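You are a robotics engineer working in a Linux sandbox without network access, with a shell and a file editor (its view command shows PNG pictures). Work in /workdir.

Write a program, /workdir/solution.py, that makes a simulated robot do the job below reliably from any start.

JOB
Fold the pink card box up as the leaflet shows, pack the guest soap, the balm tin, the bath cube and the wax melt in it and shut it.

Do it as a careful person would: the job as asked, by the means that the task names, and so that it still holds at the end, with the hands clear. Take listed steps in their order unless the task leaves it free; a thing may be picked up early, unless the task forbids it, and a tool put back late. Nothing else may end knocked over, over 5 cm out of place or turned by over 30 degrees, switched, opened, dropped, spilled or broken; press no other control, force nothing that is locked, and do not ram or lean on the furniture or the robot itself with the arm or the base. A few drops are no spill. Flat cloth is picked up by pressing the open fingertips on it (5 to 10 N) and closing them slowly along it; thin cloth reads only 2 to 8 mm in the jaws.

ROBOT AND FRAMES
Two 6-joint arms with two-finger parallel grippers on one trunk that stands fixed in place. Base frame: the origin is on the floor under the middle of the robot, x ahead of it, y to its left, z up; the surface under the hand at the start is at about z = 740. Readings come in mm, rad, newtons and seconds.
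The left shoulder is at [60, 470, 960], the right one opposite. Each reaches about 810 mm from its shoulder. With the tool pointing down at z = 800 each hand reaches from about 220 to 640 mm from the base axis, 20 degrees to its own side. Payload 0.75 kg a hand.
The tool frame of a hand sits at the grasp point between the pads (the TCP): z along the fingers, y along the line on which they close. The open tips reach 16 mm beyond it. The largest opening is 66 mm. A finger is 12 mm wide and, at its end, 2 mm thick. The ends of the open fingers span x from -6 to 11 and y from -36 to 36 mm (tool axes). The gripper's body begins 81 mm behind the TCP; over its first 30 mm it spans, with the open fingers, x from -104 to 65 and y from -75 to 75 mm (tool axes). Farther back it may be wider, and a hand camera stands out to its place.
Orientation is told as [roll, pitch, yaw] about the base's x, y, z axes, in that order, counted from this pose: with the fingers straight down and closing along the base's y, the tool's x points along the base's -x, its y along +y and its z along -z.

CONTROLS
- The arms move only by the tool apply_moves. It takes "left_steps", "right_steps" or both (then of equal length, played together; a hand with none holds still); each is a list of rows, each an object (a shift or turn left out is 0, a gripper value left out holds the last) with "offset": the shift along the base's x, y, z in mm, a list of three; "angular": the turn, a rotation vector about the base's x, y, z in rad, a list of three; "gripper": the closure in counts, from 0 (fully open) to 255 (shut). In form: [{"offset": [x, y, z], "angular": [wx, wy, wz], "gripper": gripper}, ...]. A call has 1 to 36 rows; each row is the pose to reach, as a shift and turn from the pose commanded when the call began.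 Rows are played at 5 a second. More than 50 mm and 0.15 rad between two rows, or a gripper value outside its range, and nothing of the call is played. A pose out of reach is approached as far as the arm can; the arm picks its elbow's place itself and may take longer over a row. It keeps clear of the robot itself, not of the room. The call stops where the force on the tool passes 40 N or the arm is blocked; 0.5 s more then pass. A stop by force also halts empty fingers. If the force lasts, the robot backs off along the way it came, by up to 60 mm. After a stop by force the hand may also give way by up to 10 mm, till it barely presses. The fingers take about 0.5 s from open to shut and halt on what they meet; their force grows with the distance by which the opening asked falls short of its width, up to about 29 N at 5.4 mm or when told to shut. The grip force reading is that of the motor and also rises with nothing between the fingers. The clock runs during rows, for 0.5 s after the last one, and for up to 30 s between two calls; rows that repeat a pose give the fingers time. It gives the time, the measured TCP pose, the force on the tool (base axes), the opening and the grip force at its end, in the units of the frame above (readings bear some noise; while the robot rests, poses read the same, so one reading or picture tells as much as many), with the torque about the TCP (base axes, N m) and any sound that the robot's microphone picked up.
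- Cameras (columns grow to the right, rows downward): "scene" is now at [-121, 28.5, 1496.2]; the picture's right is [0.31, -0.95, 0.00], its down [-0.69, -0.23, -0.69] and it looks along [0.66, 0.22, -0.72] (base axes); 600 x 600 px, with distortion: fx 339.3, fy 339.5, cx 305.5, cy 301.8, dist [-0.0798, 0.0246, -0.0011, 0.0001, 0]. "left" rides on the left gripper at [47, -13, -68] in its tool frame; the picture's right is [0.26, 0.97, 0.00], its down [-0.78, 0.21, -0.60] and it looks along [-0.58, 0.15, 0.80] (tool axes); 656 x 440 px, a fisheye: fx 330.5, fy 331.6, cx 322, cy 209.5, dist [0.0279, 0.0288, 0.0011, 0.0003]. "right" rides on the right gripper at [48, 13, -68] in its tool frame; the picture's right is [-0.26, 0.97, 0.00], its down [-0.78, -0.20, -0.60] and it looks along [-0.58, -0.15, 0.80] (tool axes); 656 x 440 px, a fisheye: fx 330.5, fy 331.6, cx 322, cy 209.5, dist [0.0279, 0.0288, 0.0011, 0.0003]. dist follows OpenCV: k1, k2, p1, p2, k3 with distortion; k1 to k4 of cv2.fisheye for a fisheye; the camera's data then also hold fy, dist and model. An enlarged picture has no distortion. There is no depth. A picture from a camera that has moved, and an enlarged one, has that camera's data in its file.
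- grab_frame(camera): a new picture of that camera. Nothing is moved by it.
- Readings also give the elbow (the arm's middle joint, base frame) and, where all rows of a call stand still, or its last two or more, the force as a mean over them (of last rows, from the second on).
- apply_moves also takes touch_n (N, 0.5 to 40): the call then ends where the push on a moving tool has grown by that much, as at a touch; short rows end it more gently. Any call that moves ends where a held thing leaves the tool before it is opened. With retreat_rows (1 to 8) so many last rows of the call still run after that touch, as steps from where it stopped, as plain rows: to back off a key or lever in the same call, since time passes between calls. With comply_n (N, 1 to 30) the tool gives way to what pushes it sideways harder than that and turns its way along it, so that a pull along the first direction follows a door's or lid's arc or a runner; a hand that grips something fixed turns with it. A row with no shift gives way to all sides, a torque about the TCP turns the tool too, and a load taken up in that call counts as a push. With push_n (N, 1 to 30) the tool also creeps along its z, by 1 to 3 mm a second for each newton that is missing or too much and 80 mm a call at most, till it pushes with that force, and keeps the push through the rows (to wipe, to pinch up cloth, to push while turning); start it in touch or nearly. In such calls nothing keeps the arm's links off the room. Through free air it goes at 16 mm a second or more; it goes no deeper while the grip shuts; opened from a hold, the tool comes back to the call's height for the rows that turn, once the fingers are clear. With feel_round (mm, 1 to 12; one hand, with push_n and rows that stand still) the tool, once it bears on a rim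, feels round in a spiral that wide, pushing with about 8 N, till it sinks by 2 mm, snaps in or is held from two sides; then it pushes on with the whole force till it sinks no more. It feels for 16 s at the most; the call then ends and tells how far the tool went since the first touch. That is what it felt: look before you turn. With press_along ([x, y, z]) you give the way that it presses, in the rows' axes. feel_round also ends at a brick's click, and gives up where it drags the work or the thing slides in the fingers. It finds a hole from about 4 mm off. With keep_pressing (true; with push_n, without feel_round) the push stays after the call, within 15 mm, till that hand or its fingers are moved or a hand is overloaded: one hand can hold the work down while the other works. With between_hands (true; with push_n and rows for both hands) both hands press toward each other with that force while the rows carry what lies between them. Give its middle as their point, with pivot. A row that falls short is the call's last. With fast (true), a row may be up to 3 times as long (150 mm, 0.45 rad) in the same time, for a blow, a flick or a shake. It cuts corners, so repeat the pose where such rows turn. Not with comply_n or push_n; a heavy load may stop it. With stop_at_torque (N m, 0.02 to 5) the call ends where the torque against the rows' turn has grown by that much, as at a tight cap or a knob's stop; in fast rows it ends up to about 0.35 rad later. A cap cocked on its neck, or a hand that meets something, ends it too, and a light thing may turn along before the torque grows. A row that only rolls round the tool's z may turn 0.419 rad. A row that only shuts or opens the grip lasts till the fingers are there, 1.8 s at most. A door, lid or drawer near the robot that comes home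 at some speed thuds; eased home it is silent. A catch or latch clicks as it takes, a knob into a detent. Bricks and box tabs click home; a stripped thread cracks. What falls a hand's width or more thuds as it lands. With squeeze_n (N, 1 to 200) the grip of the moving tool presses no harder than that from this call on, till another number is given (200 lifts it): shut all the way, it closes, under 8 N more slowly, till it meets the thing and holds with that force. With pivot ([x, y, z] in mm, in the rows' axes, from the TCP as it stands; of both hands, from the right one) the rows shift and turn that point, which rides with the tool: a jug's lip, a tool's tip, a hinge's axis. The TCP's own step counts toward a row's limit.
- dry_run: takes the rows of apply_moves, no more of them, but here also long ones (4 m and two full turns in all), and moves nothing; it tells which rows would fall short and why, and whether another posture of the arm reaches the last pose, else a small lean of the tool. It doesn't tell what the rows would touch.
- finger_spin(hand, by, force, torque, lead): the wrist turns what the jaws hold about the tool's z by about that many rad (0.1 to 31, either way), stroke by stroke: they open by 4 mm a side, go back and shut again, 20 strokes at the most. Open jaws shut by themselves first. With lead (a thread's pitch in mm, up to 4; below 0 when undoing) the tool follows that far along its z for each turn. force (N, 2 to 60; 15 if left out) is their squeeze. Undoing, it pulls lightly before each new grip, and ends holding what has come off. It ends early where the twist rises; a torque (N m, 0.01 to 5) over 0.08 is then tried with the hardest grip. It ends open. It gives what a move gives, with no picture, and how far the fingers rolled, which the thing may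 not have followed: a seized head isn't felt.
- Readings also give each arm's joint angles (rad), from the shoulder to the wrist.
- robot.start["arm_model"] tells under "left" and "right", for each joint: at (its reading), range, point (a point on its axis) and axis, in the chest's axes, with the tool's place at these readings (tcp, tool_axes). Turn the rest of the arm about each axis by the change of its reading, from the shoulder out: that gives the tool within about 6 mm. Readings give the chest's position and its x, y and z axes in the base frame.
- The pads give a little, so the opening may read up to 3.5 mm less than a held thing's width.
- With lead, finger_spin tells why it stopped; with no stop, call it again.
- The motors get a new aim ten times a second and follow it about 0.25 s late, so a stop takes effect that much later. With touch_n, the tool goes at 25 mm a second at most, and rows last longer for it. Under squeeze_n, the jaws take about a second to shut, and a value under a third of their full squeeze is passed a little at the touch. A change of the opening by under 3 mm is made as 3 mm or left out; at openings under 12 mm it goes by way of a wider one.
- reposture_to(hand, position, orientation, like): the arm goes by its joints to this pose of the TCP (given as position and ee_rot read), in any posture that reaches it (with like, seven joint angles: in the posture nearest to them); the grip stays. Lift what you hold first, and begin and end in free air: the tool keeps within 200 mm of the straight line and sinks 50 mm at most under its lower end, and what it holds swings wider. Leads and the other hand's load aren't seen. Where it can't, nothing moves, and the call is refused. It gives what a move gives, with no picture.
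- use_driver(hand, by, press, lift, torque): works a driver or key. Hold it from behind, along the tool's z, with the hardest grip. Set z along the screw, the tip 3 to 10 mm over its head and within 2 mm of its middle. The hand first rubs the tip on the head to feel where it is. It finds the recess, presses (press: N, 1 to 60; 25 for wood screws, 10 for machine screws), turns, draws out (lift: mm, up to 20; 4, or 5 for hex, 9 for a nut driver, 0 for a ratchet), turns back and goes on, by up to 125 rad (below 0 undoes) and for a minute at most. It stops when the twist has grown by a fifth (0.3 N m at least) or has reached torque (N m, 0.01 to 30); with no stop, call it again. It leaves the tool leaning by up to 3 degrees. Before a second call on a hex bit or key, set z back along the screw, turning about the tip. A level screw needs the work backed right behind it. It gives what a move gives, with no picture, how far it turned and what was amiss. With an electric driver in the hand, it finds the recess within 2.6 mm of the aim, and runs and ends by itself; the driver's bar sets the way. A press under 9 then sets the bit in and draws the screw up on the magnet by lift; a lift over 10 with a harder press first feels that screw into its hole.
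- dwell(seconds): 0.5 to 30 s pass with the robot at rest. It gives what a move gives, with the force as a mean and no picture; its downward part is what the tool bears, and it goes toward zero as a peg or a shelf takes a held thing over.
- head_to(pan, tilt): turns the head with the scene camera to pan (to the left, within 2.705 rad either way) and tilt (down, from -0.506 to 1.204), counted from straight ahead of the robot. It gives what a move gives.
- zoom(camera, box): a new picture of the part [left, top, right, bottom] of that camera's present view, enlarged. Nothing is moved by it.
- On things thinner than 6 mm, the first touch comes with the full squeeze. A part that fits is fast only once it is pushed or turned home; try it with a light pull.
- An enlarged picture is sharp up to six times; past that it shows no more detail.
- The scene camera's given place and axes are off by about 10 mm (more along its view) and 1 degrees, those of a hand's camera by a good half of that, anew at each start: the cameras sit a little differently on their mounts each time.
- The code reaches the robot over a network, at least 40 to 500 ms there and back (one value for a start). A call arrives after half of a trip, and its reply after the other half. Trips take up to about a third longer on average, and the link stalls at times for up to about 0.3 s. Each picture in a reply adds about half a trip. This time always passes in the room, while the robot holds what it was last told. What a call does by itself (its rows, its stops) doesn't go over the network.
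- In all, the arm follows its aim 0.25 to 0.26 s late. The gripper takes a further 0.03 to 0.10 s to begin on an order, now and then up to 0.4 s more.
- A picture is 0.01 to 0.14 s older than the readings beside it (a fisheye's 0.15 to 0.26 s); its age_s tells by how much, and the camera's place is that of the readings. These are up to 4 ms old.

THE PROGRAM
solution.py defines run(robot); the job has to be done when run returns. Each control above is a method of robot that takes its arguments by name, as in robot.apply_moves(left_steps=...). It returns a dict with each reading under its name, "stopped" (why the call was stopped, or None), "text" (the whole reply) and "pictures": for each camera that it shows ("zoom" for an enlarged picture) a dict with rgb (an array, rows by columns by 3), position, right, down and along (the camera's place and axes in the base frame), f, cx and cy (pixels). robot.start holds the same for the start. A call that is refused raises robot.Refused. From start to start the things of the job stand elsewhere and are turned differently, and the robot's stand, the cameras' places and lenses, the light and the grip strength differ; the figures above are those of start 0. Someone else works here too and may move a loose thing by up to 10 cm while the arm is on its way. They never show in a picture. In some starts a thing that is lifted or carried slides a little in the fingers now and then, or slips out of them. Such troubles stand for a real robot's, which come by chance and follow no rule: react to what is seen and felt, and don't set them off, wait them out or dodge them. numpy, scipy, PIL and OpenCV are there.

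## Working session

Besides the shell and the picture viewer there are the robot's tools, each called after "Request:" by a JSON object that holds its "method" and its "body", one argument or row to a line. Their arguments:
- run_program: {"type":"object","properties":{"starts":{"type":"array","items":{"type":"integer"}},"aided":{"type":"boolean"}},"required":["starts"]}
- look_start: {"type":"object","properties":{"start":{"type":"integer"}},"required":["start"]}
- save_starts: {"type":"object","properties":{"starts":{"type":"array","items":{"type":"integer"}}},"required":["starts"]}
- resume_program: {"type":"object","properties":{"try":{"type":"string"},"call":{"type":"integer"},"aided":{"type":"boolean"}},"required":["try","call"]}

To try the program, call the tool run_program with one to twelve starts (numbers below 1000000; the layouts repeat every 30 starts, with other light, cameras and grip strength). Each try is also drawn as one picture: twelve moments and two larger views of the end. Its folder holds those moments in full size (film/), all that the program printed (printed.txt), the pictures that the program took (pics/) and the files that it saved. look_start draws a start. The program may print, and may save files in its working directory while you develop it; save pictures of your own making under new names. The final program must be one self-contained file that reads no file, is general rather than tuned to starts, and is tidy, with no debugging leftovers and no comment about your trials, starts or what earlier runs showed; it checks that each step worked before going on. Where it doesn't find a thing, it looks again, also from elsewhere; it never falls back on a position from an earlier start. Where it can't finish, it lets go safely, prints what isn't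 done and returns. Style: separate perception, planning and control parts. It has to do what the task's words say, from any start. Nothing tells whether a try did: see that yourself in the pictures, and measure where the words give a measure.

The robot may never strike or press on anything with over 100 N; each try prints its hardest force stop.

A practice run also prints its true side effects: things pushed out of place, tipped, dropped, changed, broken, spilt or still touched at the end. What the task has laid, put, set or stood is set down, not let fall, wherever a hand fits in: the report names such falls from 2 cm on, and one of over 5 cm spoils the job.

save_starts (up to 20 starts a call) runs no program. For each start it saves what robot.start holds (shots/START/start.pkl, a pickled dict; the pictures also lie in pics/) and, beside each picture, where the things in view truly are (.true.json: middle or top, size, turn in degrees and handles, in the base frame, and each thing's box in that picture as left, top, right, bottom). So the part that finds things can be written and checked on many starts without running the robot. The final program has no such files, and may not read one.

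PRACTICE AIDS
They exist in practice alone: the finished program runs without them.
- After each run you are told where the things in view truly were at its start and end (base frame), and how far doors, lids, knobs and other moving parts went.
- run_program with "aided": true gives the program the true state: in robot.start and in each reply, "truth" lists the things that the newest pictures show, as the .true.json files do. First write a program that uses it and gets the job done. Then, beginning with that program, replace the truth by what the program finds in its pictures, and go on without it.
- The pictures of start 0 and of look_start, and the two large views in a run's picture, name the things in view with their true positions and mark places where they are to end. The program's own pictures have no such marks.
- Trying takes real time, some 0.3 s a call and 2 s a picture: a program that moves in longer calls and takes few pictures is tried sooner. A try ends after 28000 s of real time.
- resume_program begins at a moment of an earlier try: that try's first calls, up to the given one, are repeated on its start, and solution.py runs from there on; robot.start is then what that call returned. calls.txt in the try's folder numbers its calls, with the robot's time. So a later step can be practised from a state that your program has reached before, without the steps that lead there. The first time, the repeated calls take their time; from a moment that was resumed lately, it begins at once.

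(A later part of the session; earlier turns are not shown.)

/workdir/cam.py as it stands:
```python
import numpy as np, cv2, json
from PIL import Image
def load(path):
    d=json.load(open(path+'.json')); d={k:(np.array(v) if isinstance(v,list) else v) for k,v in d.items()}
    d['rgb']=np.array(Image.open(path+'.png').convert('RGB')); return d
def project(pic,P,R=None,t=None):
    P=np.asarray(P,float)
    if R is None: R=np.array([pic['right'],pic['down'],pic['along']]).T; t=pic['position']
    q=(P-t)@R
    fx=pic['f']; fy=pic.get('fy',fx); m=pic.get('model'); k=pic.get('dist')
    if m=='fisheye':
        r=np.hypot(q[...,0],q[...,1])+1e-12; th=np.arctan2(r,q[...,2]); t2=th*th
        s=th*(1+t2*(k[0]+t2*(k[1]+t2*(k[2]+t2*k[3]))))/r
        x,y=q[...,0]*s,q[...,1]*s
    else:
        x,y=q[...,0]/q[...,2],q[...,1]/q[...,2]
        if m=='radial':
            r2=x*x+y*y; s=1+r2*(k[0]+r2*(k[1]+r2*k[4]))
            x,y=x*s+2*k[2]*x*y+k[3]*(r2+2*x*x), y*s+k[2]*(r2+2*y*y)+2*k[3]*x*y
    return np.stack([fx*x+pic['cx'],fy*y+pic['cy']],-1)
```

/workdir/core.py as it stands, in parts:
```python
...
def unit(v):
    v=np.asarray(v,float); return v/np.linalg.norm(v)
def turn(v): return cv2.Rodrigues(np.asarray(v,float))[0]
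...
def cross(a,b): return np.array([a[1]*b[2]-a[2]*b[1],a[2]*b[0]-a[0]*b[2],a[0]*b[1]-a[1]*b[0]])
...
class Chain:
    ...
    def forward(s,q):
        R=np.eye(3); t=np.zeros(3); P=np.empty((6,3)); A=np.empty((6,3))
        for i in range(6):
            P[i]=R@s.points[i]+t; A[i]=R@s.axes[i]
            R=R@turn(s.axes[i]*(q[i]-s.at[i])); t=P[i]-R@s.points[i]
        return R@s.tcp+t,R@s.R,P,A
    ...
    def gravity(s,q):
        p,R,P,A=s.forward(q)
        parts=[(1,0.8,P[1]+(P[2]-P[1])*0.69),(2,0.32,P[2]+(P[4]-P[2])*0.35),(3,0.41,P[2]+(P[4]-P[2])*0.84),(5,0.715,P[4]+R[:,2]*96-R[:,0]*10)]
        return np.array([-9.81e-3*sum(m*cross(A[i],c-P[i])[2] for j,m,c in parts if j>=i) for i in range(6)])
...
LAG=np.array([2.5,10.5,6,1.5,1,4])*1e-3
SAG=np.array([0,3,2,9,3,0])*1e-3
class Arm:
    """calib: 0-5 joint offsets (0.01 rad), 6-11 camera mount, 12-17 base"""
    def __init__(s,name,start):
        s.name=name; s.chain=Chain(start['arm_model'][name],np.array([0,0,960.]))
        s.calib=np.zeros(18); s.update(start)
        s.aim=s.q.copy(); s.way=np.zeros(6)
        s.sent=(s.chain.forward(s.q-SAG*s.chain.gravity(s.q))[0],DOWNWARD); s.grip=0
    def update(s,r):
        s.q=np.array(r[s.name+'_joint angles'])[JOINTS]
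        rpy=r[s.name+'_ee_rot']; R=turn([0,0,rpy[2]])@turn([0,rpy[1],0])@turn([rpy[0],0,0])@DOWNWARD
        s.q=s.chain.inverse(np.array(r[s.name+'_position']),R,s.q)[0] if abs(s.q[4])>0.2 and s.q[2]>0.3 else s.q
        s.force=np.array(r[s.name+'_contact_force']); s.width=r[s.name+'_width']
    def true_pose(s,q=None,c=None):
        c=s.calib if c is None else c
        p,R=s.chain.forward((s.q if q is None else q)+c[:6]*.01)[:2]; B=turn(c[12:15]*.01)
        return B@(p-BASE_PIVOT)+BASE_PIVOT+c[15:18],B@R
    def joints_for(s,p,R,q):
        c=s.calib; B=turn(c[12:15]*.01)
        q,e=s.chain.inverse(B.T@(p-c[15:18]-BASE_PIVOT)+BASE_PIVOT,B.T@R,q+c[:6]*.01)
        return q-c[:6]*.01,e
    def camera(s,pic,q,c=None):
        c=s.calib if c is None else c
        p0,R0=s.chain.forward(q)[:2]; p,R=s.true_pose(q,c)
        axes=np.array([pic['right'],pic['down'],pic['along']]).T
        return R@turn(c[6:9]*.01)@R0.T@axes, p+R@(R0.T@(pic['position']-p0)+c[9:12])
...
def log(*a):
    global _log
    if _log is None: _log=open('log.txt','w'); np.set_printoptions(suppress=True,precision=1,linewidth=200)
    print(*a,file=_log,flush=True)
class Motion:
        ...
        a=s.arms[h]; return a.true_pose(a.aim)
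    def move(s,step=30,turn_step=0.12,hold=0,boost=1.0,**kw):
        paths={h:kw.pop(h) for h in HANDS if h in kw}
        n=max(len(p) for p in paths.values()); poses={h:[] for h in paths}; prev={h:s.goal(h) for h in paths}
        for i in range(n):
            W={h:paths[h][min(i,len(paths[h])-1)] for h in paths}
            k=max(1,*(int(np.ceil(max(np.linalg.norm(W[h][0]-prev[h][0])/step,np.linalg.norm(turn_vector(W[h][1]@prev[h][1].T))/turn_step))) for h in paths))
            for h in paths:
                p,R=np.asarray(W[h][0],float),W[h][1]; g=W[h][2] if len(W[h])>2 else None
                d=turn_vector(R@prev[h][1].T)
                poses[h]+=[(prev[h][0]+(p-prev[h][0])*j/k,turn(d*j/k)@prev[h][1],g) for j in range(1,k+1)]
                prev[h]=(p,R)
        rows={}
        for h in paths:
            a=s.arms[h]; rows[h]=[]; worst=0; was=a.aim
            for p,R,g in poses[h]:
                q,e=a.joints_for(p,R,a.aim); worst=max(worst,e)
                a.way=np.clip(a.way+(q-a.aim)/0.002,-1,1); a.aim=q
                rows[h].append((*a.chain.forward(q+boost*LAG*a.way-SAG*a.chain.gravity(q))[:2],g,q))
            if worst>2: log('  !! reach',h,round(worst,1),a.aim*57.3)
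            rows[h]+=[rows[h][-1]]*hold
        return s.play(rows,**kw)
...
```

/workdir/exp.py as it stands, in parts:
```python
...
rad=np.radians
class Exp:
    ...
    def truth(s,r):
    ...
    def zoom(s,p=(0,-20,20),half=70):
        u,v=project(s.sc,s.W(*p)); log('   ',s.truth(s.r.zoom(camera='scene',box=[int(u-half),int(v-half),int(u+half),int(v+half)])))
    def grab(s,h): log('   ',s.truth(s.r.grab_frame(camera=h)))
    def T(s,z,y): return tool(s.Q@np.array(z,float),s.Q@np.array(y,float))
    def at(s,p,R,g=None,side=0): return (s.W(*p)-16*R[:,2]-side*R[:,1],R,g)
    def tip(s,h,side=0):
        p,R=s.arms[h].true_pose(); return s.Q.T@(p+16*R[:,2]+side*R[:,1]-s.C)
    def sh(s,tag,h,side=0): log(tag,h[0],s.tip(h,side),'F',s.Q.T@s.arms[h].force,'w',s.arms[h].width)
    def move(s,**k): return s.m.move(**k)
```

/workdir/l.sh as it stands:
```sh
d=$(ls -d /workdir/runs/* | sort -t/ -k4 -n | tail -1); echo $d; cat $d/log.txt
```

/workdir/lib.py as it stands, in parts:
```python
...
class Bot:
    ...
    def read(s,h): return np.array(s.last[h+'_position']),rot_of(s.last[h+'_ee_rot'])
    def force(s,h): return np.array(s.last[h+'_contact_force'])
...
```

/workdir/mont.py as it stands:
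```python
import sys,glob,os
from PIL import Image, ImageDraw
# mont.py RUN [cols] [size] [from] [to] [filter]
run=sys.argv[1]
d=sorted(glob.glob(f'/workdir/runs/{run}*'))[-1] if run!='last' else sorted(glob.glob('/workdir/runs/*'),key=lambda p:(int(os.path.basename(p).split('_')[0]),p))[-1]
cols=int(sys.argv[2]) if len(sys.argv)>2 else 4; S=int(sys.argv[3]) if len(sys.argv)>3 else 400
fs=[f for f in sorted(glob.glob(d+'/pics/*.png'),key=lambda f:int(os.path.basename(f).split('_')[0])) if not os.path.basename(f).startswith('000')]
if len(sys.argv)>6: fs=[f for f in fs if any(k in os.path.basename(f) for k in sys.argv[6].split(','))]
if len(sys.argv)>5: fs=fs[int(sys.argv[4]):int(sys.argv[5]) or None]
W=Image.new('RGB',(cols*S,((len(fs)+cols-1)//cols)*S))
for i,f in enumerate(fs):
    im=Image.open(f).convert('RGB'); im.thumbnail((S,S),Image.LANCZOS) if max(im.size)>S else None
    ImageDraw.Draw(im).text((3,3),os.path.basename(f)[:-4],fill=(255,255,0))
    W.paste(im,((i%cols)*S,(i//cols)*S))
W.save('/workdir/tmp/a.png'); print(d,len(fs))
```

View /workdir/tmp/a.png

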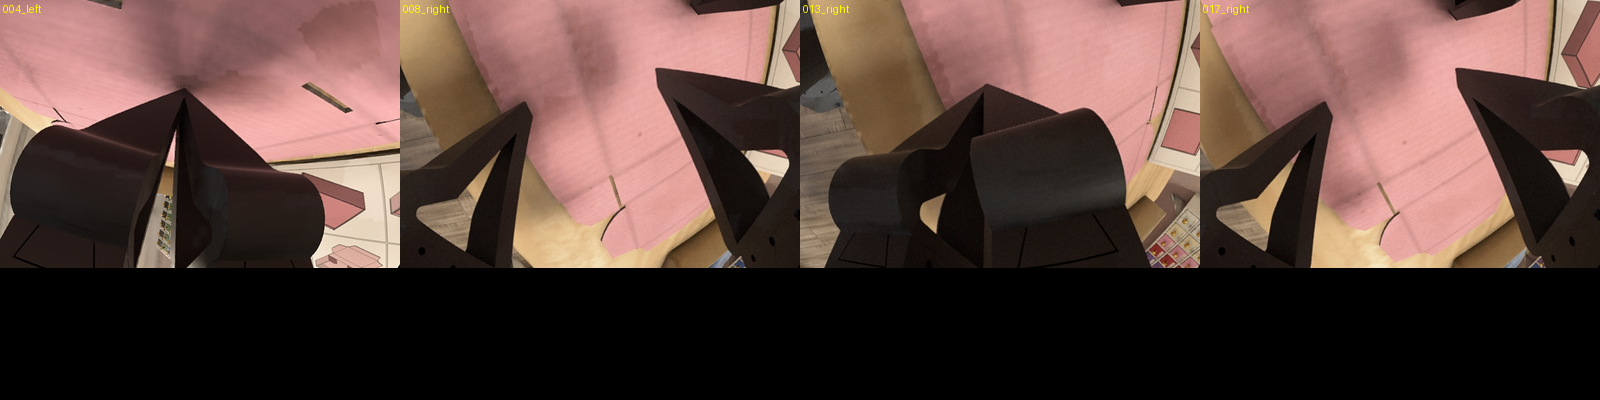

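```bash
cd /workdir && cat > solution.py <<'EOF'
import sys; sys.path.insert(0,'/workdir')
from exp import *
def run(robot):
    e=Exp(robot); at=e.at
    RL=e.T([0.1,-0.55,-0.8],[1,0.2,0])
    e.move(left=[at((0,30,80),RL,255),at((0,30,15),RL)],hold=2)
    e.move(left=[at((-5,40,-14),RL)],hold=2); e.grab('left')
    a=rad(25); RR=e.T([0,np.sin(a),-np.cos(a)],[0,1,0])
    A=lambda y,z,g=0,w=33: at((0,y,z),RR,g,-w)
    e.move(right=[A(-335,50),A(-335,10),A(-335,-1),A(-322,-1)],hold=2); e.sh('at','right',-33)
    def look():
        r=robot.zoom(camera='right',box=[120,110,300,230]); e.truth(r)
        log('      ',[(t['name'][14:],t['centre'][2],t.get('now')) for t in r['truth'] if t['name'][14:] in('lid','lid flap','back wall')])
    look()
    for z in range(1,18,2):
        e.move(right=[A(-322+0.7*(z-1),z-2),A(-322+0.7*z,z-1)],hold=0); e.sh(z,'right',-33); look()
    e.zoom((0,-200,0))
EOF
```

```text
(no output)
```

Request:
{"method": "run_program", "body": {
  "starts": [0],
  "aided": true
}}

```text
start 0: the program ran to its end; ended at 26 s after 24 calls; force stops 0; side effects: treat box is still touched; treat box flap is still touched; picture: runs/011_start0/film.png
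truly, at the start (base frame, mm): pink card box middle [493.0, -20.0, 741.0], turned -171.0 degrees; guest soap middle [393.0, 302.0, 757.0], turned -89.0 degrees; pink card box inside top [493.0, -22.0, 743.0], turned -171.0 degrees; balm tin middle [460.0, 276.0, 755.0], turned -93.0 degrees; bath cube middle [528.0, 303.0, 758.0], turned -100.0 degrees; wax melt middle [594.0, 279.0, 755.0], turned -87.0 degrees; pink card box right side middle [372.0, -40.0, 741.0], turned to 0.0 degrees (shut 90.0, open 0.0); pink card box right front ear middle [355.0, 67.0, 741.0], turned to -0.0 degrees (shut 90.0, open 0.0); pink card box right back ear middle [390.0, -145.0, 741.0], turned to 0.0 degrees (shut 90.0, open 0.0); pink card box front wall middle [476.0, 86.0, 741.0], turned to -0.0 degrees (shut 90.0, open 0.0); pink card box back wall middle [510.0, -126.0, 741.0], turned to -0.0 degrees (shut 90.0, open 0.0); pink card box wall top middle [471.0, 114.0, 741.0], turned to -0.0 degrees (shut 90.0, open 0.0); treat tray middle [492.0, 281.0, 745.0], turned -93.0 degrees; pink card box inner wall middle [467.0, 142.0, 741.0], turned to -0.0 degrees (shut 90.0, open 0.0); pink card box right lid wing middle [417.0, -248.0, 741.0], turned to 0.0 degrees (shut 90.0, open 0.0); pink card box lid middle [527.0, -227.0, 741.0], turned to 0.0 degrees (shut 90.0, open 0.0)
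truly, at the end (base frame, mm): pink card box middle [495.0, -22.0, 741.0], turned -171.0 degrees; guest soap middle [393.0, 302.0, 757.0], turned -89.0 degrees; pink card box inside top [495.0, -24.0, 743.0], turned -171.0 degrees; balm tin middle [460.0, 276.0, 755.0], turned -93.0 degrees; bath cube middle [528.0, 303.0, 758.0], turned -100.0 degrees; wax melt middle [594.0, 279.0, 755.0], turned -87.0 degrees; pink card box lid flap middle [544.0, -325.0, 751.0], turned to -0.0 degrees (shut 90.0, open 0.0); pink card box front wall middle [478.0, 84.0, 741.0], turned to 0.0 degrees (shut 90.0, open 0.0); pink card box wall top middle [473.0, 113.0, 742.0], turned to -0.0 degrees (shut 90.0, open 0.0); pink card box lid middle [528.0, -228.0, 746.0], turned to 1.6 degrees (shut 90.0, open 0.0); pink card box inner wall middle [469.0, 141.0, 742.0], turned to -0.0 degrees (shut 90.0, open 0.0); pink card box right side middle [374.0, -41.0, 742.0], turned to 0.0 degrees (shut 90.0, open 0.0); pink card box left side middle [616.0, -2.0, 742.0], turned to 0.0 degrees (shut 90.0, open 0.0); pink card box right front ear middle [357.0, 65.0, 742.0], turned to 0.0 degrees (shut 90.0, open 0.0); pink card box left front ear middle [598.0, 104.0, 742.0], turned to 0.0 degrees (shut 90.0, open 0.0); pink card box left lid wing middle [639.0, -214.0, 746.0], turned to -0.0 degrees (shut 90.0, open 0.0)
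truly, parts that move: pink card box right side turns from 90 (shut) to 0 (open) degrees: 0 at the start, 0 to 0 on the way, 0 at the end; pink card box right front ear turns from 90 (shut) to 0 (open) degrees: -0 at the start, -0 to -0 on the way, 0 at the end; pink card box right back ear turns from 90 (shut) to 0 (open) degrees: 0 at the start, 0 to 0 on the way, 0 at the end; pink card box front wall turns from 90 (shut) to 0 (open) degrees: -0 at the start, -0 to -0 on the way, 0 at the end; pink card box back wall turns from 90 (shut) to 0 (open) degrees: -0 at the start, -0 to -0 on the way, 0 at the end; pink card box wall top turns from 90 (shut) to 0 (open) degrees: -0 at the start, -0 to -0 on the way, -0 at the end; pink card box inner wall turns from 90 (shut) to 0 (open) degrees: -0 at the start, -0 to -0 on the way, -0 at the end; pink card box right lid wing turns from 90 (shut) to 0 (open) degrees: 0 at the start, 0 to 0 on the way, 0 at the end
```

```bash
cd /workdir && sh l.sh; python3 mont.py last 4 400
```

```text
/workdir/runs/011_start0
    BOX[495.0, -22.0, 741.0],9.0,t0
at r [   1.5 -327.4    0.4] F [ 2.7 -2.3  3.3] w 66.0
       [('lid flap', 742.0, -0.0), ('lid', 742.0, -0.0)]
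1 r [   1.4 -327.4    0.4] F [ 6.7 -2.5 -2.2] w 66.0
       [('lid flap', 742.0, -0.0), ('lid', 742.0, -0.0)]
3 r [   1.  -327.4    0.5] F [ 8.2 -3.5 -4.1] w 66.0
       [('lid flap', 742.0, -0.0), ('lid', 742.0, 0.0)]
5 r [   0.8 -327.4    0.6] F [ 9.2 -3.1 -5.4] w 66.0
       [('lid flap', 742.0, -0.0), ('lid', 742.0, 0.0)]
7 r [   0.6 -327.5    2.6] F [12.  -2.3 -6.4] w 66.0
       [('lid flap', 743.0, -0.0), ('lid', 742.0, 0.4)]
9 r [   0.4 -327.5    3.3] F [ 6.5 -2.9 -5.6] w 66.0
       [('lid flap', 744.0, -0.0), ('lid', 743.0, 0.5)]
11 r [   0.2 -327.1    4.6] F [ 8.  -4.  -5.2] w 66.0
       [('lid flap', 745.0, -0.0), ('lid', 743.0, 0.7)]
13 r [   0.3 -327.4    6.3] F [ 8.4 -5.2 -5.4] w 66.0
       [('lid flap', 747.0, -0.0), ('lid', 744.0, 0.9)]
15 r [   0.5 -327.3    8.3] F [ 9.2 -4.7 -5.5] w 66.0
       [('lid flap', 749.0, -0.0), ('lid', 745.0, 1.3)]
17 r [   0.4 -327.    10.4] F [ 7.8 -5.  -6.1] w 66.0
       [('lid flap', 750.0, -0.0), ('lid', 746.0, 1.5)]
    BOX[495.0, -22.0, 741.0],9.0,t0 lid=2
/workdir/runs/011_start0 12
```

View /workdir/tmp/a.png

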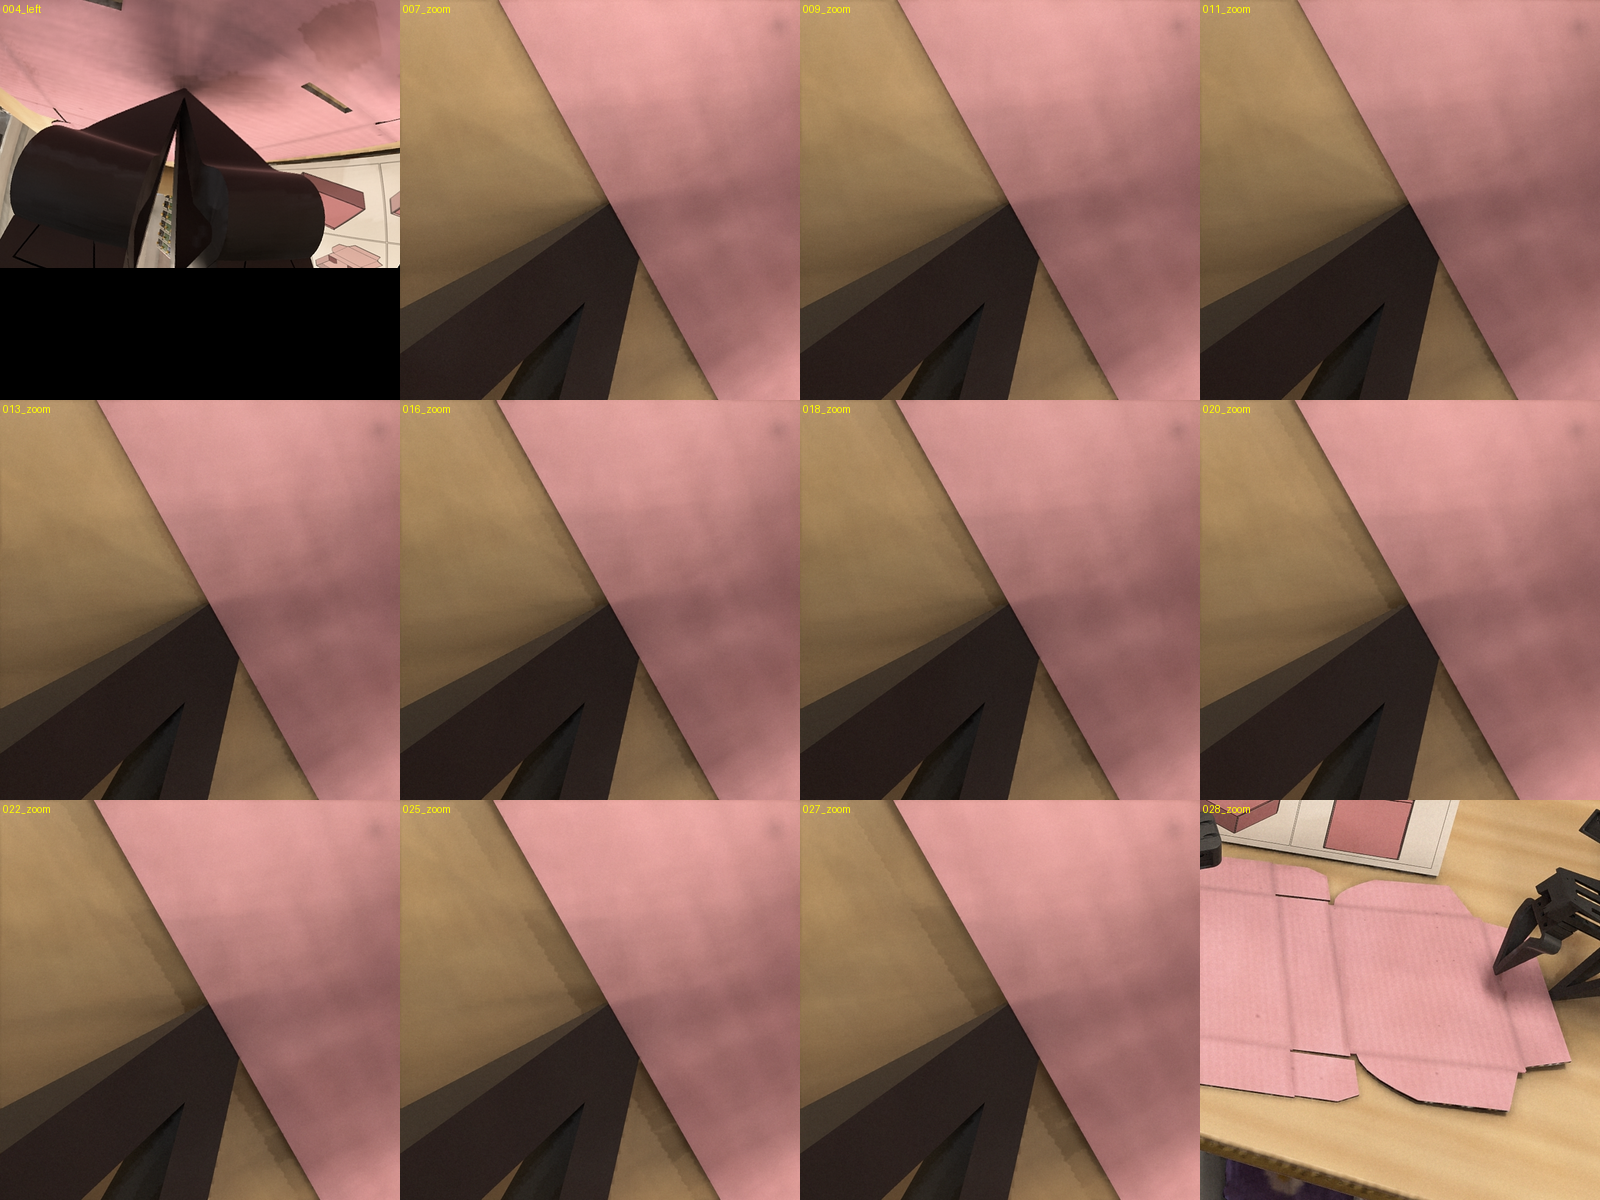

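```bash
cd /workdir
cat > solution.py <<'EOF'
import sys; sys.path.insert(0,'/workdir')
from exp import *
def run(robot):
    e=Exp(robot); at=e.at
    RL=e.T([0.1,-0.55,-0.8],[1,0.2,0])
    e.move(left=[at((0,0,80),RL,255),at((0,0,15),RL)],hold=2)
    e.move(left=[at((-5,12,-24),RL)],hold=2); e.grab('left')
    a=rad(28); RR=e.T([np.sin(a),0,-np.cos(a)],[1,0,0])
    A=lambda x,z,g=0,w=33,y=-10: at((x,y,z),RR,g,-w)
    e.move(right=[A(-154,50),A(-154,10),A(-154,-1),A(-140,-1)],hold=2); e.sh('at','right',-33)
    def look():
        r=robot.zoom(camera='right',box=[120,110,300,230]); e.truth(r)
        log('      ',[(t['name'][14:],t['centre'][2],t.get('now')) for t in r['truth'] if t['name'][14:] in('right side',)],e.tip('left'))
    look()
    for z in range(1,22,2):
        e.move(right=[A(-140+0.9*(z-1),z-2,y=-10+z*.5),A(-140+0.9*z,z-1,y=-10+z*.5)],hold=0); e.sh(z,'right',-33); look()
EOF
```

```text
(no output)
```

Request:
{"method": "run_program", "body": {
  "starts": [0],
  "aided": true
}}

```text
start 0: the program ran to its end; ended at 28 s after 27 calls; force stops 0; side effects: treat box is still touched; picture: runs/012_start0/film.png
truly, at the start (base frame, mm): pink card box middle [493.0, -20.0, 741.0], turned -171.0 degrees; guest soap middle [393.0, 302.0, 757.0], turned -89.0 degrees; pink card box inside top [493.0, -22.0, 743.0], turned -171.0 degrees; balm tin middle [460.0, 276.0, 755.0], turned -93.0 degrees; bath cube middle [528.0, 303.0, 758.0], turned -100.0 degrees; wax melt middle [594.0, 279.0, 755.0], turned -87.0 degrees; pink card box right side middle [372.0, -40.0, 741.0], turned to 0.0 degrees (shut 90.0, open 0.0); pink card box right front ear middle [355.0, 67.0, 741.0], turned to -0.0 degrees (shut 90.0,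 open 0.0); pink card box right back ear middle [390.0, -145.0, 741.0], turned to 0.0 degrees (shut 90.0, open 0.0); pink card box front wall middle [476.0, 86.0, 741.0], turned to -0.0 degrees (shut 90.0, open 0.0); pink card box back wall middle [510.0, -126.0, 741.0], turned to -0.0 degrees (shut 90.0, open 0.0); pink card box wall top middle [471.0, 114.0, 741.0], turned to -0.0 degrees (shut 90.0, open 0.0); treat tray middle [492.0, 281.0, 745.0], turned -93.0 degrees; pink card box inner wall middle [467.0, 142.0, 741.0], turned to -0.0 degrees (shut 90.0, open 0.0); pink card box right lid wing middle [417.0, -248.0, 741.0], turned to 0.0 degrees (shut 90.0, open 0.0); pink card box lid middle [527.0, -227.0, 741.0], turned to 0.0 degrees (shut 90.0, open 0.0)
truly, at the end (base frame, mm): pink card box middle [504.0, -20.0, 741.0], turned -172.0 degrees; guest soap middle [393.0, 302.0, 757.0], turned -89.0 degrees; pink card box inside top [504.0, -22.0, 743.0], turned -172.0 degrees; balm tin middle [460.0, 276.0, 755.0], turned -93.0 degrees; bath cube middle [528.0, 303.0, 758.0], turned -100.0 degrees; pink card box right side middle [383.0, -37.0, 742.0], turned to 0.9 degrees (shut 90.0, open 0.0); pink card box front wall middle [489.0, 86.0, 742.0], turned to 0.2 degrees (shut 90.0, open 0.0); pink card box right back ear middle [398.0, -143.0, 742.0], turned to 0.0 degrees (shut 90.0, open 0.0); pink card box back wall middle [519.0, -126.0, 741.0], turned to 0.0 degrees (shut 90.0, open 0.0); pink card box right front ear middle [368.0, 69.0, 742.0], turned to 0.0 degrees (shut 90.0, open 0.0); pink card box wall top middle [484.0, 115.0, 742.0], turned to -0.0 degrees (shut 90.0, open 0.0); pink card box left side middle [624.0, -3.0, 742.0], turned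 to 0.0 degrees (shut 90.0, open 0.0); pink card box inner wall middle [480.0, 143.0, 742.0], turned to -0.0 degrees (shut 90.0, open 0.0); pink card box left front ear middle [609.0, 104.0, 742.0], turned to 0.1 degrees (shut 90.0, open 0.0); pink card box left back ear middle [639.0, -109.0, 742.0], turned to 0.0 degrees (shut 90.0, open 0.0); pink card box right lid wing middle [423.0, -246.0, 742.0], turned to 0.0 degrees (shut 90.0, open 0.0)
truly, parts that move: pink card box right side turns from 90 (shut) to 0 (open) degrees: 0 at the start, 0 to 1.3 on the way, 0.9 at the end; pink card box right front ear turns from 90 (shut) to 0 (open) degrees: -0 at the start, -0 to -0 on the way, 0 at the end; pink card box right back ear turns from 90 (shut) to 0 (open) degrees: 0 at the start, 0 to 0 on the way, 0 at the end; pink card box front wall turns from 90 (shut) to 0 (open) degrees: -0 at the start, -0 to 0.2 on the way, 0.2 at the end; pink card box back wall turns from 90 (shut) to 0 (open) degrees: -0 at the start, -0 to -0 on the way, 0 at the end; pink card box wall top turns from 90 (shut) to 0 (open) degrees: -0 at the start, -0 to -0 on the way, -0 at the end; pink card box inner wall turns from 90 (shut) to 0 (open) degrees: -0 at the start, -0 to -0 on the way, -0 at the end; pink card box right lid wing turns from 90 (shut) to 0 (open) degrees: 0 at the start, 0 to 0 on the way, 0 at the end
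```

```bash
cd /workdir && sh l.sh; python3 mont.py last 6 250 1 0
```

```text
/workdir/runs/012_start0
    BOX[496.0, -23.0, 741.0],9.0,t0
  !! reach right 4.1 [ 60.2  40.5  92.3 -38.   34.6 172. ]
at r [-146.5   -6.2   -0.2] F [-11.5 -10.    8. ] w 66.0
       [('right side', 741.0, 0.0)] [-0.8  0.3  8.4]
1 r [-147.2   -5.8   -0.1] F [-10.7  -6.7   6.4] w 66.0
       [('right side', 742.0, 0.0)] [-0.6  0.3  8.4]
3 r [-147.1   -5.5    0.1] F [-12.4  -9.5   4.8] w 66.0
       [('right side', 742.0, 0.0)] [-0.5  0.2  8.1]
5 r [-146.8   -5.3    0.2] F [-11.9 -10.7   3.4] w 66.0
       [('right side', 742.0, 0.1)] [-0.2  0.2  8.3]
7 r [-146.2   -4.9    0.4] F [-11.8 -10.4   2.2] w 66.0
       [('right side', 742.0, 0.6)] [-0.6  0.6  8.8]
9 r [-144.5   -1.3    2.6] F [-13.6 -11.    3.3] w 66.0
       [('right side', 742.0, 0.6)] [-1.2  0.6  8.6]
11 r [-144.9   -0.3    3.1] F [-14.8 -10.7   2.9] w 66.0
       [('right side', 742.0, 1.3)] [-1.8  0.7  8.5]
13 r [-129.1   -5.9    8.9] F [-5.  -6.5  1.1] w 66.0
       [('right side', 742.0, 1.0)] [-2.5  0.8  8.5]
15 r [-127.2   -2.    12.9] F [-7.5 -8.1  2.3] w 66.0
       [('right side', 742.0, 1.0)] [-2.5  0.8  8.5]
17 r [-125.6   -1.4   14.9] F [-5.6 -6.8  1.3] w 66.0
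       [('right side', 742.0, 0.9)] [-2.5  0.8  8.5]
19 r [-123.6   -0.9   16.9] F [-7.7 -7.8  2.6] w 66.0
       [('right side', 742.0, 0.9)] [-2.5  0.8  8.5]
21 r [-122.5    0.    18.3] F [-6.8 -7.   2.2] w 66.0
       [('right side', 742.0, 0.9)] [-2.5  0.8  8.5]
/workdir/runs/012_start0 12
```

View /workdir/tmp/a.png

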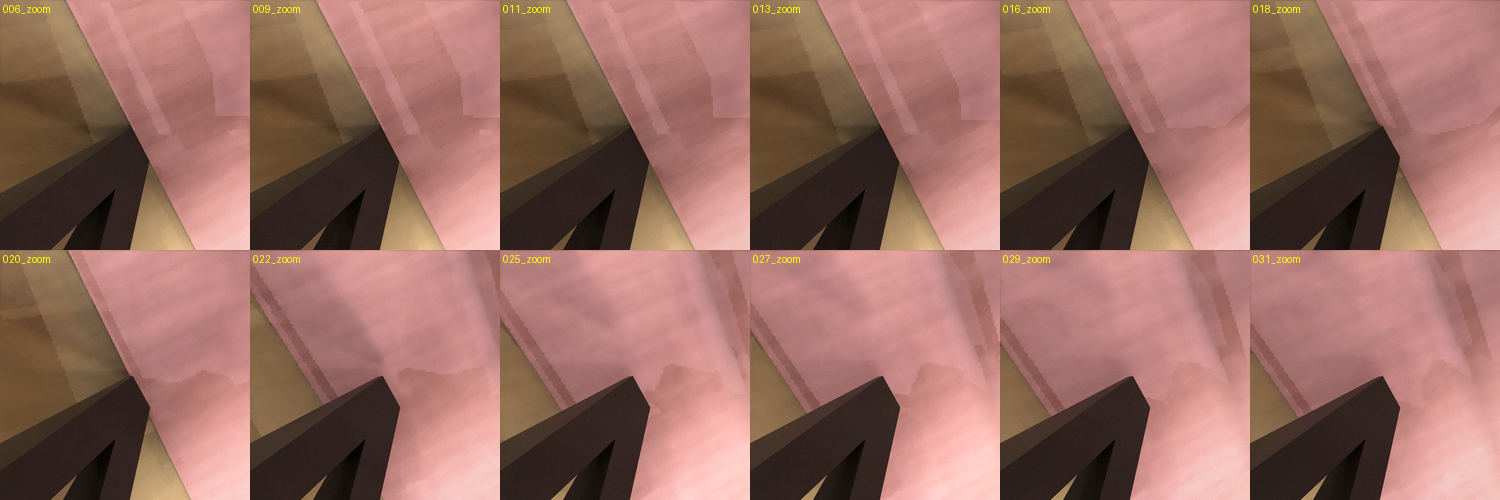

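```bash
cd /workdir && python3 - <<'EOF'
s=open('core.py').read()
s=s.replace("def move(s,step=30,turn_step=0.12,hold=0,boost=1.0,**kw):","def move(s,step=30,turn_step=0.12,hold=0,boost=1.0,force={},**kw):")
s=s.replace("""                rows[h].append((*a.chain.forward(q+boost*LAG*a.way-SAG*a.chain.gravity(q))[:2],g,q))""","""                rows[h].append((*a.chain.forward(q+boost*LAG*a.way-SAG*a.chain.gravity(q)+a.wind_up(q,force.get(h)))[:2],g,q))""")
s=s.replace("""    def camera(s,pic""","""    def wind_up(s,q,force):
        if force is None: return 0
        p,R,P,A=s.chain.forward(q)
        return np.cross(A,p+16*R[:,2]-P)@force*1e-3/STIFFNESS
    def camera(s,pic""")
s=s.replace("class Arm:","STIFFNESS=np.array([250,265,227,60,120,20.])\nclass Arm:")
open('core.py','w').write(s)
EOF
cat > solution.py <<'EOF'
import sys; sys.path.insert(0,'/workdir')
from exp import *
def run(robot):
    e=Exp(robot); at=e.at; ar=e.arms['right']
    rad_dir=unit([0.9,0.4,0])
    for ax in (0,1):
        for deg in (-45,-30,-15,0,15,30,45):
            if ax and not deg: continue
            R=e.T([0,0,-1],[0,1,0]); R=R@turn(np.eye(3)[1-ax]*rad(deg))
            P=lambda z: at((-130,-330,z),R,255)
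            e.move(right=[P(25),P(12)],hold=1); z=12
            while z>-10:
                z-=3; e.move(right=[P(z)],hold=1)
                if e.tip('right')[2]-z>3.5: break
            log('tilt','xy'[ax],deg,'down in tool',R[2]*-100,'z',e.tip('right')[2].round(1),z,ar.force)
            e.move(right=[P(25)])
    RL=e.T([0.1,-0.55,-0.8],[1,0.2,0])
    e.move(left=[at((0,0,80),RL,255),at((0,0,9),RL)],hold=2)
    e.move(left=[at((0,0,8),RL)],force={'left':np.array([0,0,-12])},hold=2); e.grab('left')
    for al,N in((8,2),(8,4),(22,2),(22,4)):
        a=rad(al); RR=e.T([np.sin(a),0,-np.cos(a)],[1,0,0])
        A=lambda x,z,g=0,y=-10: at((x,y,z),RR,g,-33)
        e.move(right=[A(-154,50),A(-154,10),A(-154,0)],hold=2)
        e.move(right=[A(-147,0)],step=2,force={'right':e.Q@[N,0,-1]},hold=2); e.sh(('at',al,N),'right',-33); x,y,z=e.tip('right',-33)
        for k in range(3):
            e.move(right=[A(x+0.2*z,z,0,y) for z in np.arange(1,9)*.5+k*4],force={'right':e.Q@[N,0,1]}); e.sh(k,'right',-33); e.grab('right')
        if e.ang['right side']>5: break
EOF
```

```text
(no output)
```

Request:
{"method": "run_program", "body": {
  "starts": [0],
  "aided": true
}}

```text
start 0: the program ran to its end; ended at 128 s after 80 calls; force stops 1, the hardest at 43 N; side effects: treat box is still touched; picture: runs/013_start0/film.png
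truly, at the start (base frame, mm): pink card box middle [493.0, -20.0, 741.0], turned -171.0 degrees; guest soap middle [393.0, 302.0, 757.0], turned -89.0 degrees; pink card box inside top [493.0, -22.0, 743.0], turned -171.0 degrees; balm tin middle [460.0, 276.0, 755.0], turned -93.0 degrees; bath cube middle [528.0, 303.0, 758.0], turned -100.0 degrees; wax melt middle [594.0, 279.0, 755.0], turned -87.0 degrees; pink card box right side middle [372.0, -40.0, 741.0], turned to 0.0 degrees (shut 90.0, open 0.0); pink card box right front ear middle [355.0, 67.0, 741.0], turned to -0.0 degrees (shut 90.0, open 0.0); pink card box right back ear middle [390.0, -145.0, 741.0], turned to 0.0 degrees (shut 90.0, open 0.0); pink card box front wall middle [476.0, 86.0, 741.0], turned to -0.0 degrees (shut 90.0, open 0.0); pink card box back wall middle [510.0, -126.0, 741.0], turned to -0.0 degrees (shut 90.0, open 0.0); pink card box wall top middle [471.0, 114.0, 741.0], turned to -0.0 degrees (shut 90.0, open 0.0); treat tray middle [492.0, 281.0, 745.0], turned -93.0 degrees; pink card box inner wall middle [467.0, 142.0, 741.0], turned to -0.0 degrees (shut 90.0, open 0.0); pink card box right lid wing middle [417.0, -248.0, 741.0], turned to 0.0 degrees (shut 90.0, open 0.0); pink card box lid middle [527.0, -227.0, 741.0], turned to 0.0 degrees (shut 90.0, open 0.0)
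truly, at the end (base frame, mm): pink card box middle [493.0, -20.0, 741.0], turned -171.0 degrees; guest soap middle [393.0, 302.0, 757.0], turned -89.0 degrees; pink card box inside top [494.0, -22.0, 743.0], turned -171.0 degrees; balm tin middle [460.0, 276.0, 755.0], turned -93.0 degrees; bath cube middle [528.0, 303.0, 758.0], turned -100.0 degrees; pink card box front wall middle [476.0, 85.0, 741.0], turned to 0.0 degrees (shut 90.0, open 0.0); pink card box back wall middle [511.0, -126.0, 741.0], turned to 0.0 degrees (shut 90.0, open 0.0); pink card box right side middle [373.0, -40.0, 741.0], turned to 0.0 degrees (shut 90.0, open 0.0); pink card box left side middle [614.0, -1.0, 741.0], turned to 0.0 degrees (shut 90.0, open 0.0); pink card box wall top middle [472.0, 114.0, 741.0], turned to -0.0 degrees (shut 90.0, open 0.0); pink card box inner wall middle [467.0, 142.0, 741.0], turned to -0.0 degrees (shut 90.0, open 0.0); pink card box right front ear middle [356.0, 66.0, 742.0], turned to -0.0 degrees (shut 90.0, open 0.0); pink card box left front ear middle [597.0, 105.0, 742.0], turned to -0.0 degrees (shut 90.0, open 0.0); pink card box right back ear middle [390.0, -145.0, 742.0], turned to 0.0 degrees (shut 90.0, open 0.0); pink card box left back ear middle [631.0, -106.0, 742.0], turned to 0.0 degrees (shut 90.0, open 0.0); pink card box lid middle [527.0, -227.0, 741.0], turned to -0.0 degrees (shut 90.0, open 0.0)
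truly, parts that move: pink card box right side turns from 90 (shut) to 0 (open) degrees: 0 at the start, 0 to 0 on the way, 0 at the end; pink card box right front ear turns from 90 (shut) to 0 (open) degrees: -0 at the start, -0 to -0 on the way, -0 at the end; pink card box right back ear turns from 90 (shut) to 0 (open) degrees: 0 at the start, 0 to 0 on the way, 0 at the end; pink card box front wall turns from 90 (shut) to 0 (open) degrees: -0 at the start, -0 to -0 on the way, 0 at the end; pink card box back wall turns from 90 (shut) to 0 (open) degrees: -0 at the start, -0 to -0 on the way, 0 at the end; pink card box wall top turns from 90 (shut) to 0 (open) degrees: -0 at the start, -0 to -0 on the way, -0 at the end; pink card box inner wall turns from 90 (shut) to 0 (open) degrees: -0 at the start, -0 to -0 on the way, -0 at the end; pink card box right lid wing turns from 90 (shut) to 0 (open) degrees: 0 at the start, 0 to 0 on the way, 0 at the end
```

```bash
cd /workdir && sh l.sh
```

```text
/workdir/runs/013_start0
  !! reach right 16.5 [  20.    26.2  147.3 -165.9   38.2  173.6]
  !! reach right 17.3 [  20.    27.   147.2 -166.1   38.8  173.6]
  !! reach right 18.0 [  20.    27.8  147.  -166.2   39.4  173.6]
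  !! reach right 18.7 [  20.    28.6  146.8 -166.4   40.1  173.6]
  !! reach right 19.4 [  20.    29.4  146.7 -166.5   40.7  173.6]
  text: stops so far: 1, the hardest at 43 N
  text: stopped in row 2 (right hand): the force on the tool passed its limit at 43 N (the readings are from after the stop); the commanded pose is now the measured one
  !! STOPPED stopped in row 2 (right hand): the force on the tool passed its limit at 43 N (the readings are from after the stop); the commanded pose is now the measured one
tilt x -45 down in tool [70.7 -0.  70.7] z 6.4 0 [-1.4 -0.9  1.2]
  !! reach right 12.7 [  20.    22.7  147.9 -165.    35.3  173.6]
  text: stops so far: 1, the hardest at 43 N
  text: stops so far: 1, the hardest at 43 N
  text: stops so far: 1, the hardest at 43 N
  text: stops so far: 1, the hardest at 43 N
  text: stops so far: 1, the hardest at 43 N
  text: stops so far: 1, the hardest at 43 N
tilt x -30 down in tool [50.  -0.  86.6] z 3.7 0 [-17.7  -6.2  31.5]
  text: stops so far: 1, the hardest at 43 N
  text: stops so far: 1, the hardest at 43 N
  text: stops so far: 1, the hardest at 43 N
tilt x -15 down in tool [25.9 -0.  96.6] z 22.9 9 [-2.1  0.8  0.5]
  text: stops so far: 1, the hardest at 43 N
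  text: stops so far: 1, the hardest at 43 N
  text: stops so far: 1, the hardest at 43 N
tilt x 0 down in tool [ -0.  -0. 100.] z 44.0 9 [-4.2 -1.   1.5]
  text: stops so far: 1, the hardest at 43 N
  text: stops so far: 1, the hardest at 43 N
  text: stops so far: 1, the hardest at 43 N
tilt x 15 down in tool [-25.9  -0.   96.6] z 63.7 9 [-4.2 -0.6  1.8]
  text: stops so far: 1, the hardest at 43 N
  text: stops so far: 1, the hardest at 43 N
  text: stops so far: 1, the hardest at 43 N
tilt x 30 down in tool [-50.   -0.   86.6] z 64.0 9 [-2.8 -1.8  3.7]
  text: stops so far: 1, the hardest at 43 N
  text: stops so far: 1, the hardest at 43 N
  text: stops so far: 1, the hardest at 43 N
tilt x 45 down in tool [-70.7  -0.   70.7] z 60.5 9 [-4.8 -1.6  1.7]
  text: stops so far: 1, the hardest at 43 N
  text: stops so far: 1, the hardest at 43 N
  text: stops so far: 1, the hardest at 43 N
tilt y -45 down in tool [ -0.  -70.7  70.7] z 72.1 9 [-1.8  0.9  4.5]
  text: stops so far: 1, the hardest at 43 N
  text: stops so far: 1, the hardest at 43 N
  text: stops so far: 1, the hardest at 43 N
tilt y -30 down in tool [ -0.  -50.   86.6] z 72.1 9 [-0.3 -0.7  4.1]
  text: stops so far: 1, the hardest at 43 N
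  text: stops so far: 1, the hardest at 43 N
  text: stops so far: 1, the hardest at 43 N
tilt y -15 down in tool [ -0.  -25.9  96.6] z 72.2 9 [1.9 0.3 4.4]
  text: stops so far: 1, the hardest at 43 N
  text: stops so far: 1, the hardest at 43 N
  text: stops so far: 1, the hardest at 43 N
tilt y 15 down in tool [-0.  25.9 96.6] z 89.8 9 [-4.1  0.  -1.1]
  text: stops so far: 1, the hardest at 43 N
  text: stops so far: 1, the hardest at 43 N
  text: stops so far: 1, the hardest at 43 N
tilt y 30 down in tool [-0.  50.  86.6] z 109.3 9 [-4.3 -2.7  2.9]
  text: stops so far: 1, the hardest at 43 N
  text: stops so far: 1, the hardest at 43 N
  text: stops so far: 1, the hardest at 43 N
tilt y 45 down in tool [-0.  70.7 70.7] z 127.3 9 [-3.  -1.6  3. ]
  text: stops so far: 1, the hardest at 43 N
  text: stops so far: 1, the hardest at 43 N
  text: stops so far: 1, the hardest at 43 N
    BOX[493.0, -20.0, 741.0],9.0,t0
  text: stops so far: 1, the hardest at 43 N
  text: stops so far: 1, the hardest at 43 N
('at', 8, 2) r [-101.6 -355.8  148.1] F [-6.6  1.3  1.4] w 65.6
  text: stops so far: 1, the hardest at 43 N
0 r [ -45.4 -701.7  150.5] F [-4.4  4.8 -1. ] w 65.6
    BOX[493.0, -20.0, 741.0],9.0,t0
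  text: stops so far: 1, the hardest at 43 N
1 r [ -44.7 -701.6  151.5] F [-3.1  3.6 -2.9] w 65.6
    BOX[493.0, -20.0, 741.0],9.0,t0
  text: stops so far: 1, the hardest at 43 N
2 r [ -45.  -702.   152.4] F [-1.1  1.1 -5.1] w 65.6
    BOX[493.0, -20.0, 741.0],9.0,t0
  text: stops so far: 1, the hardest at 43 N
  text: stops so far: 1, the hardest at 43 N
('at', 8, 4) r [-101.9 -355.3  178.1] F [-7.3  0.4  1. ] w 65.6
  text: stops so far: 1, the hardest at 43 N
0 r [ -43.4 -703.5  182.9] F [-4.4  4.6 -2.7] w 65.6
    BOX[493.0, -20.0, 741.0],9.0,t0
  text: stops so far: 1, the hardest at 43 N
1 r [ -43.2 -703.3  183.5] F [ 0.1  1.  -3.3] w 65.6
    BOX[493.0, -20.0, 741.0],9.0,t0
  text: stops so far: 1, the hardest at 43 N
2 r [ -42.4 -703.8  185.4] F [-1.6  0.3 -3.2] w 65.6
    BOX[493.0, -20.0, 741.0],9.0,t0
  text: stops so far: 1, the hardest at 43 N
  text: stops so far: 1, the hardest at 43 N
('at', 22, 2) r [-101.5 -364.1  238.8] F [-6.9 -1.7  0.4] w 65.6
  text: stops so far: 1, the hardest at 43 N
0 r [ -43.7 -719.2  244.7] F [-4.8  7.  -0.9] w 65.6
    BOX[493.0, -20.0, 741.0],9.0,t0
  text: stops so far: 1, the hardest at 43 N
1 r [ -42.9 -720.5  247.2] F [-4.5  5.7 -1.8] w 65.6
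    BOX[493.0, -20.0, 741.0],9.0,t0
  text: stops so far: 1, the hardest at 43 N
2 r [ -42.6 -720.7  248. ] F [-2.8  3.2 -3.6] w 65.6
    BOX[493.0, -20.0, 741.0],9.0,t0
  text: stops so far: 1, the hardest at 43 N
  text: stops so far: 1, the hardest at 43 N
('at', 22, 4) r [ -99.6 -362.7  275.3] F [-6.9 -0.6 -2.1] w 65.6
  text: stops so far: 1, the hardest at 43 N
0 r [ -37.5 -717.2  284.1] F [-5.1  6.4 -1.9] w 65.6
    BOX[493.0, -20.0, 741.0],9.0,t0
  text: stops so far: 1, the hardest at 43 N
1 r [ -37.8 -717.6  284.8] F [-2.4  4.7 -3.6] w 65.6
    BOX[493.0, -20.0, 741.0],9.0,t0
  text: stops so far: 1, the hardest at 43 N
2 r [ -37.  -718.6  288.4] F [-2.5  3.2 -3.5] w 65.6
    BOX[493.0, -20.0, 741.0],9.0,t0
```

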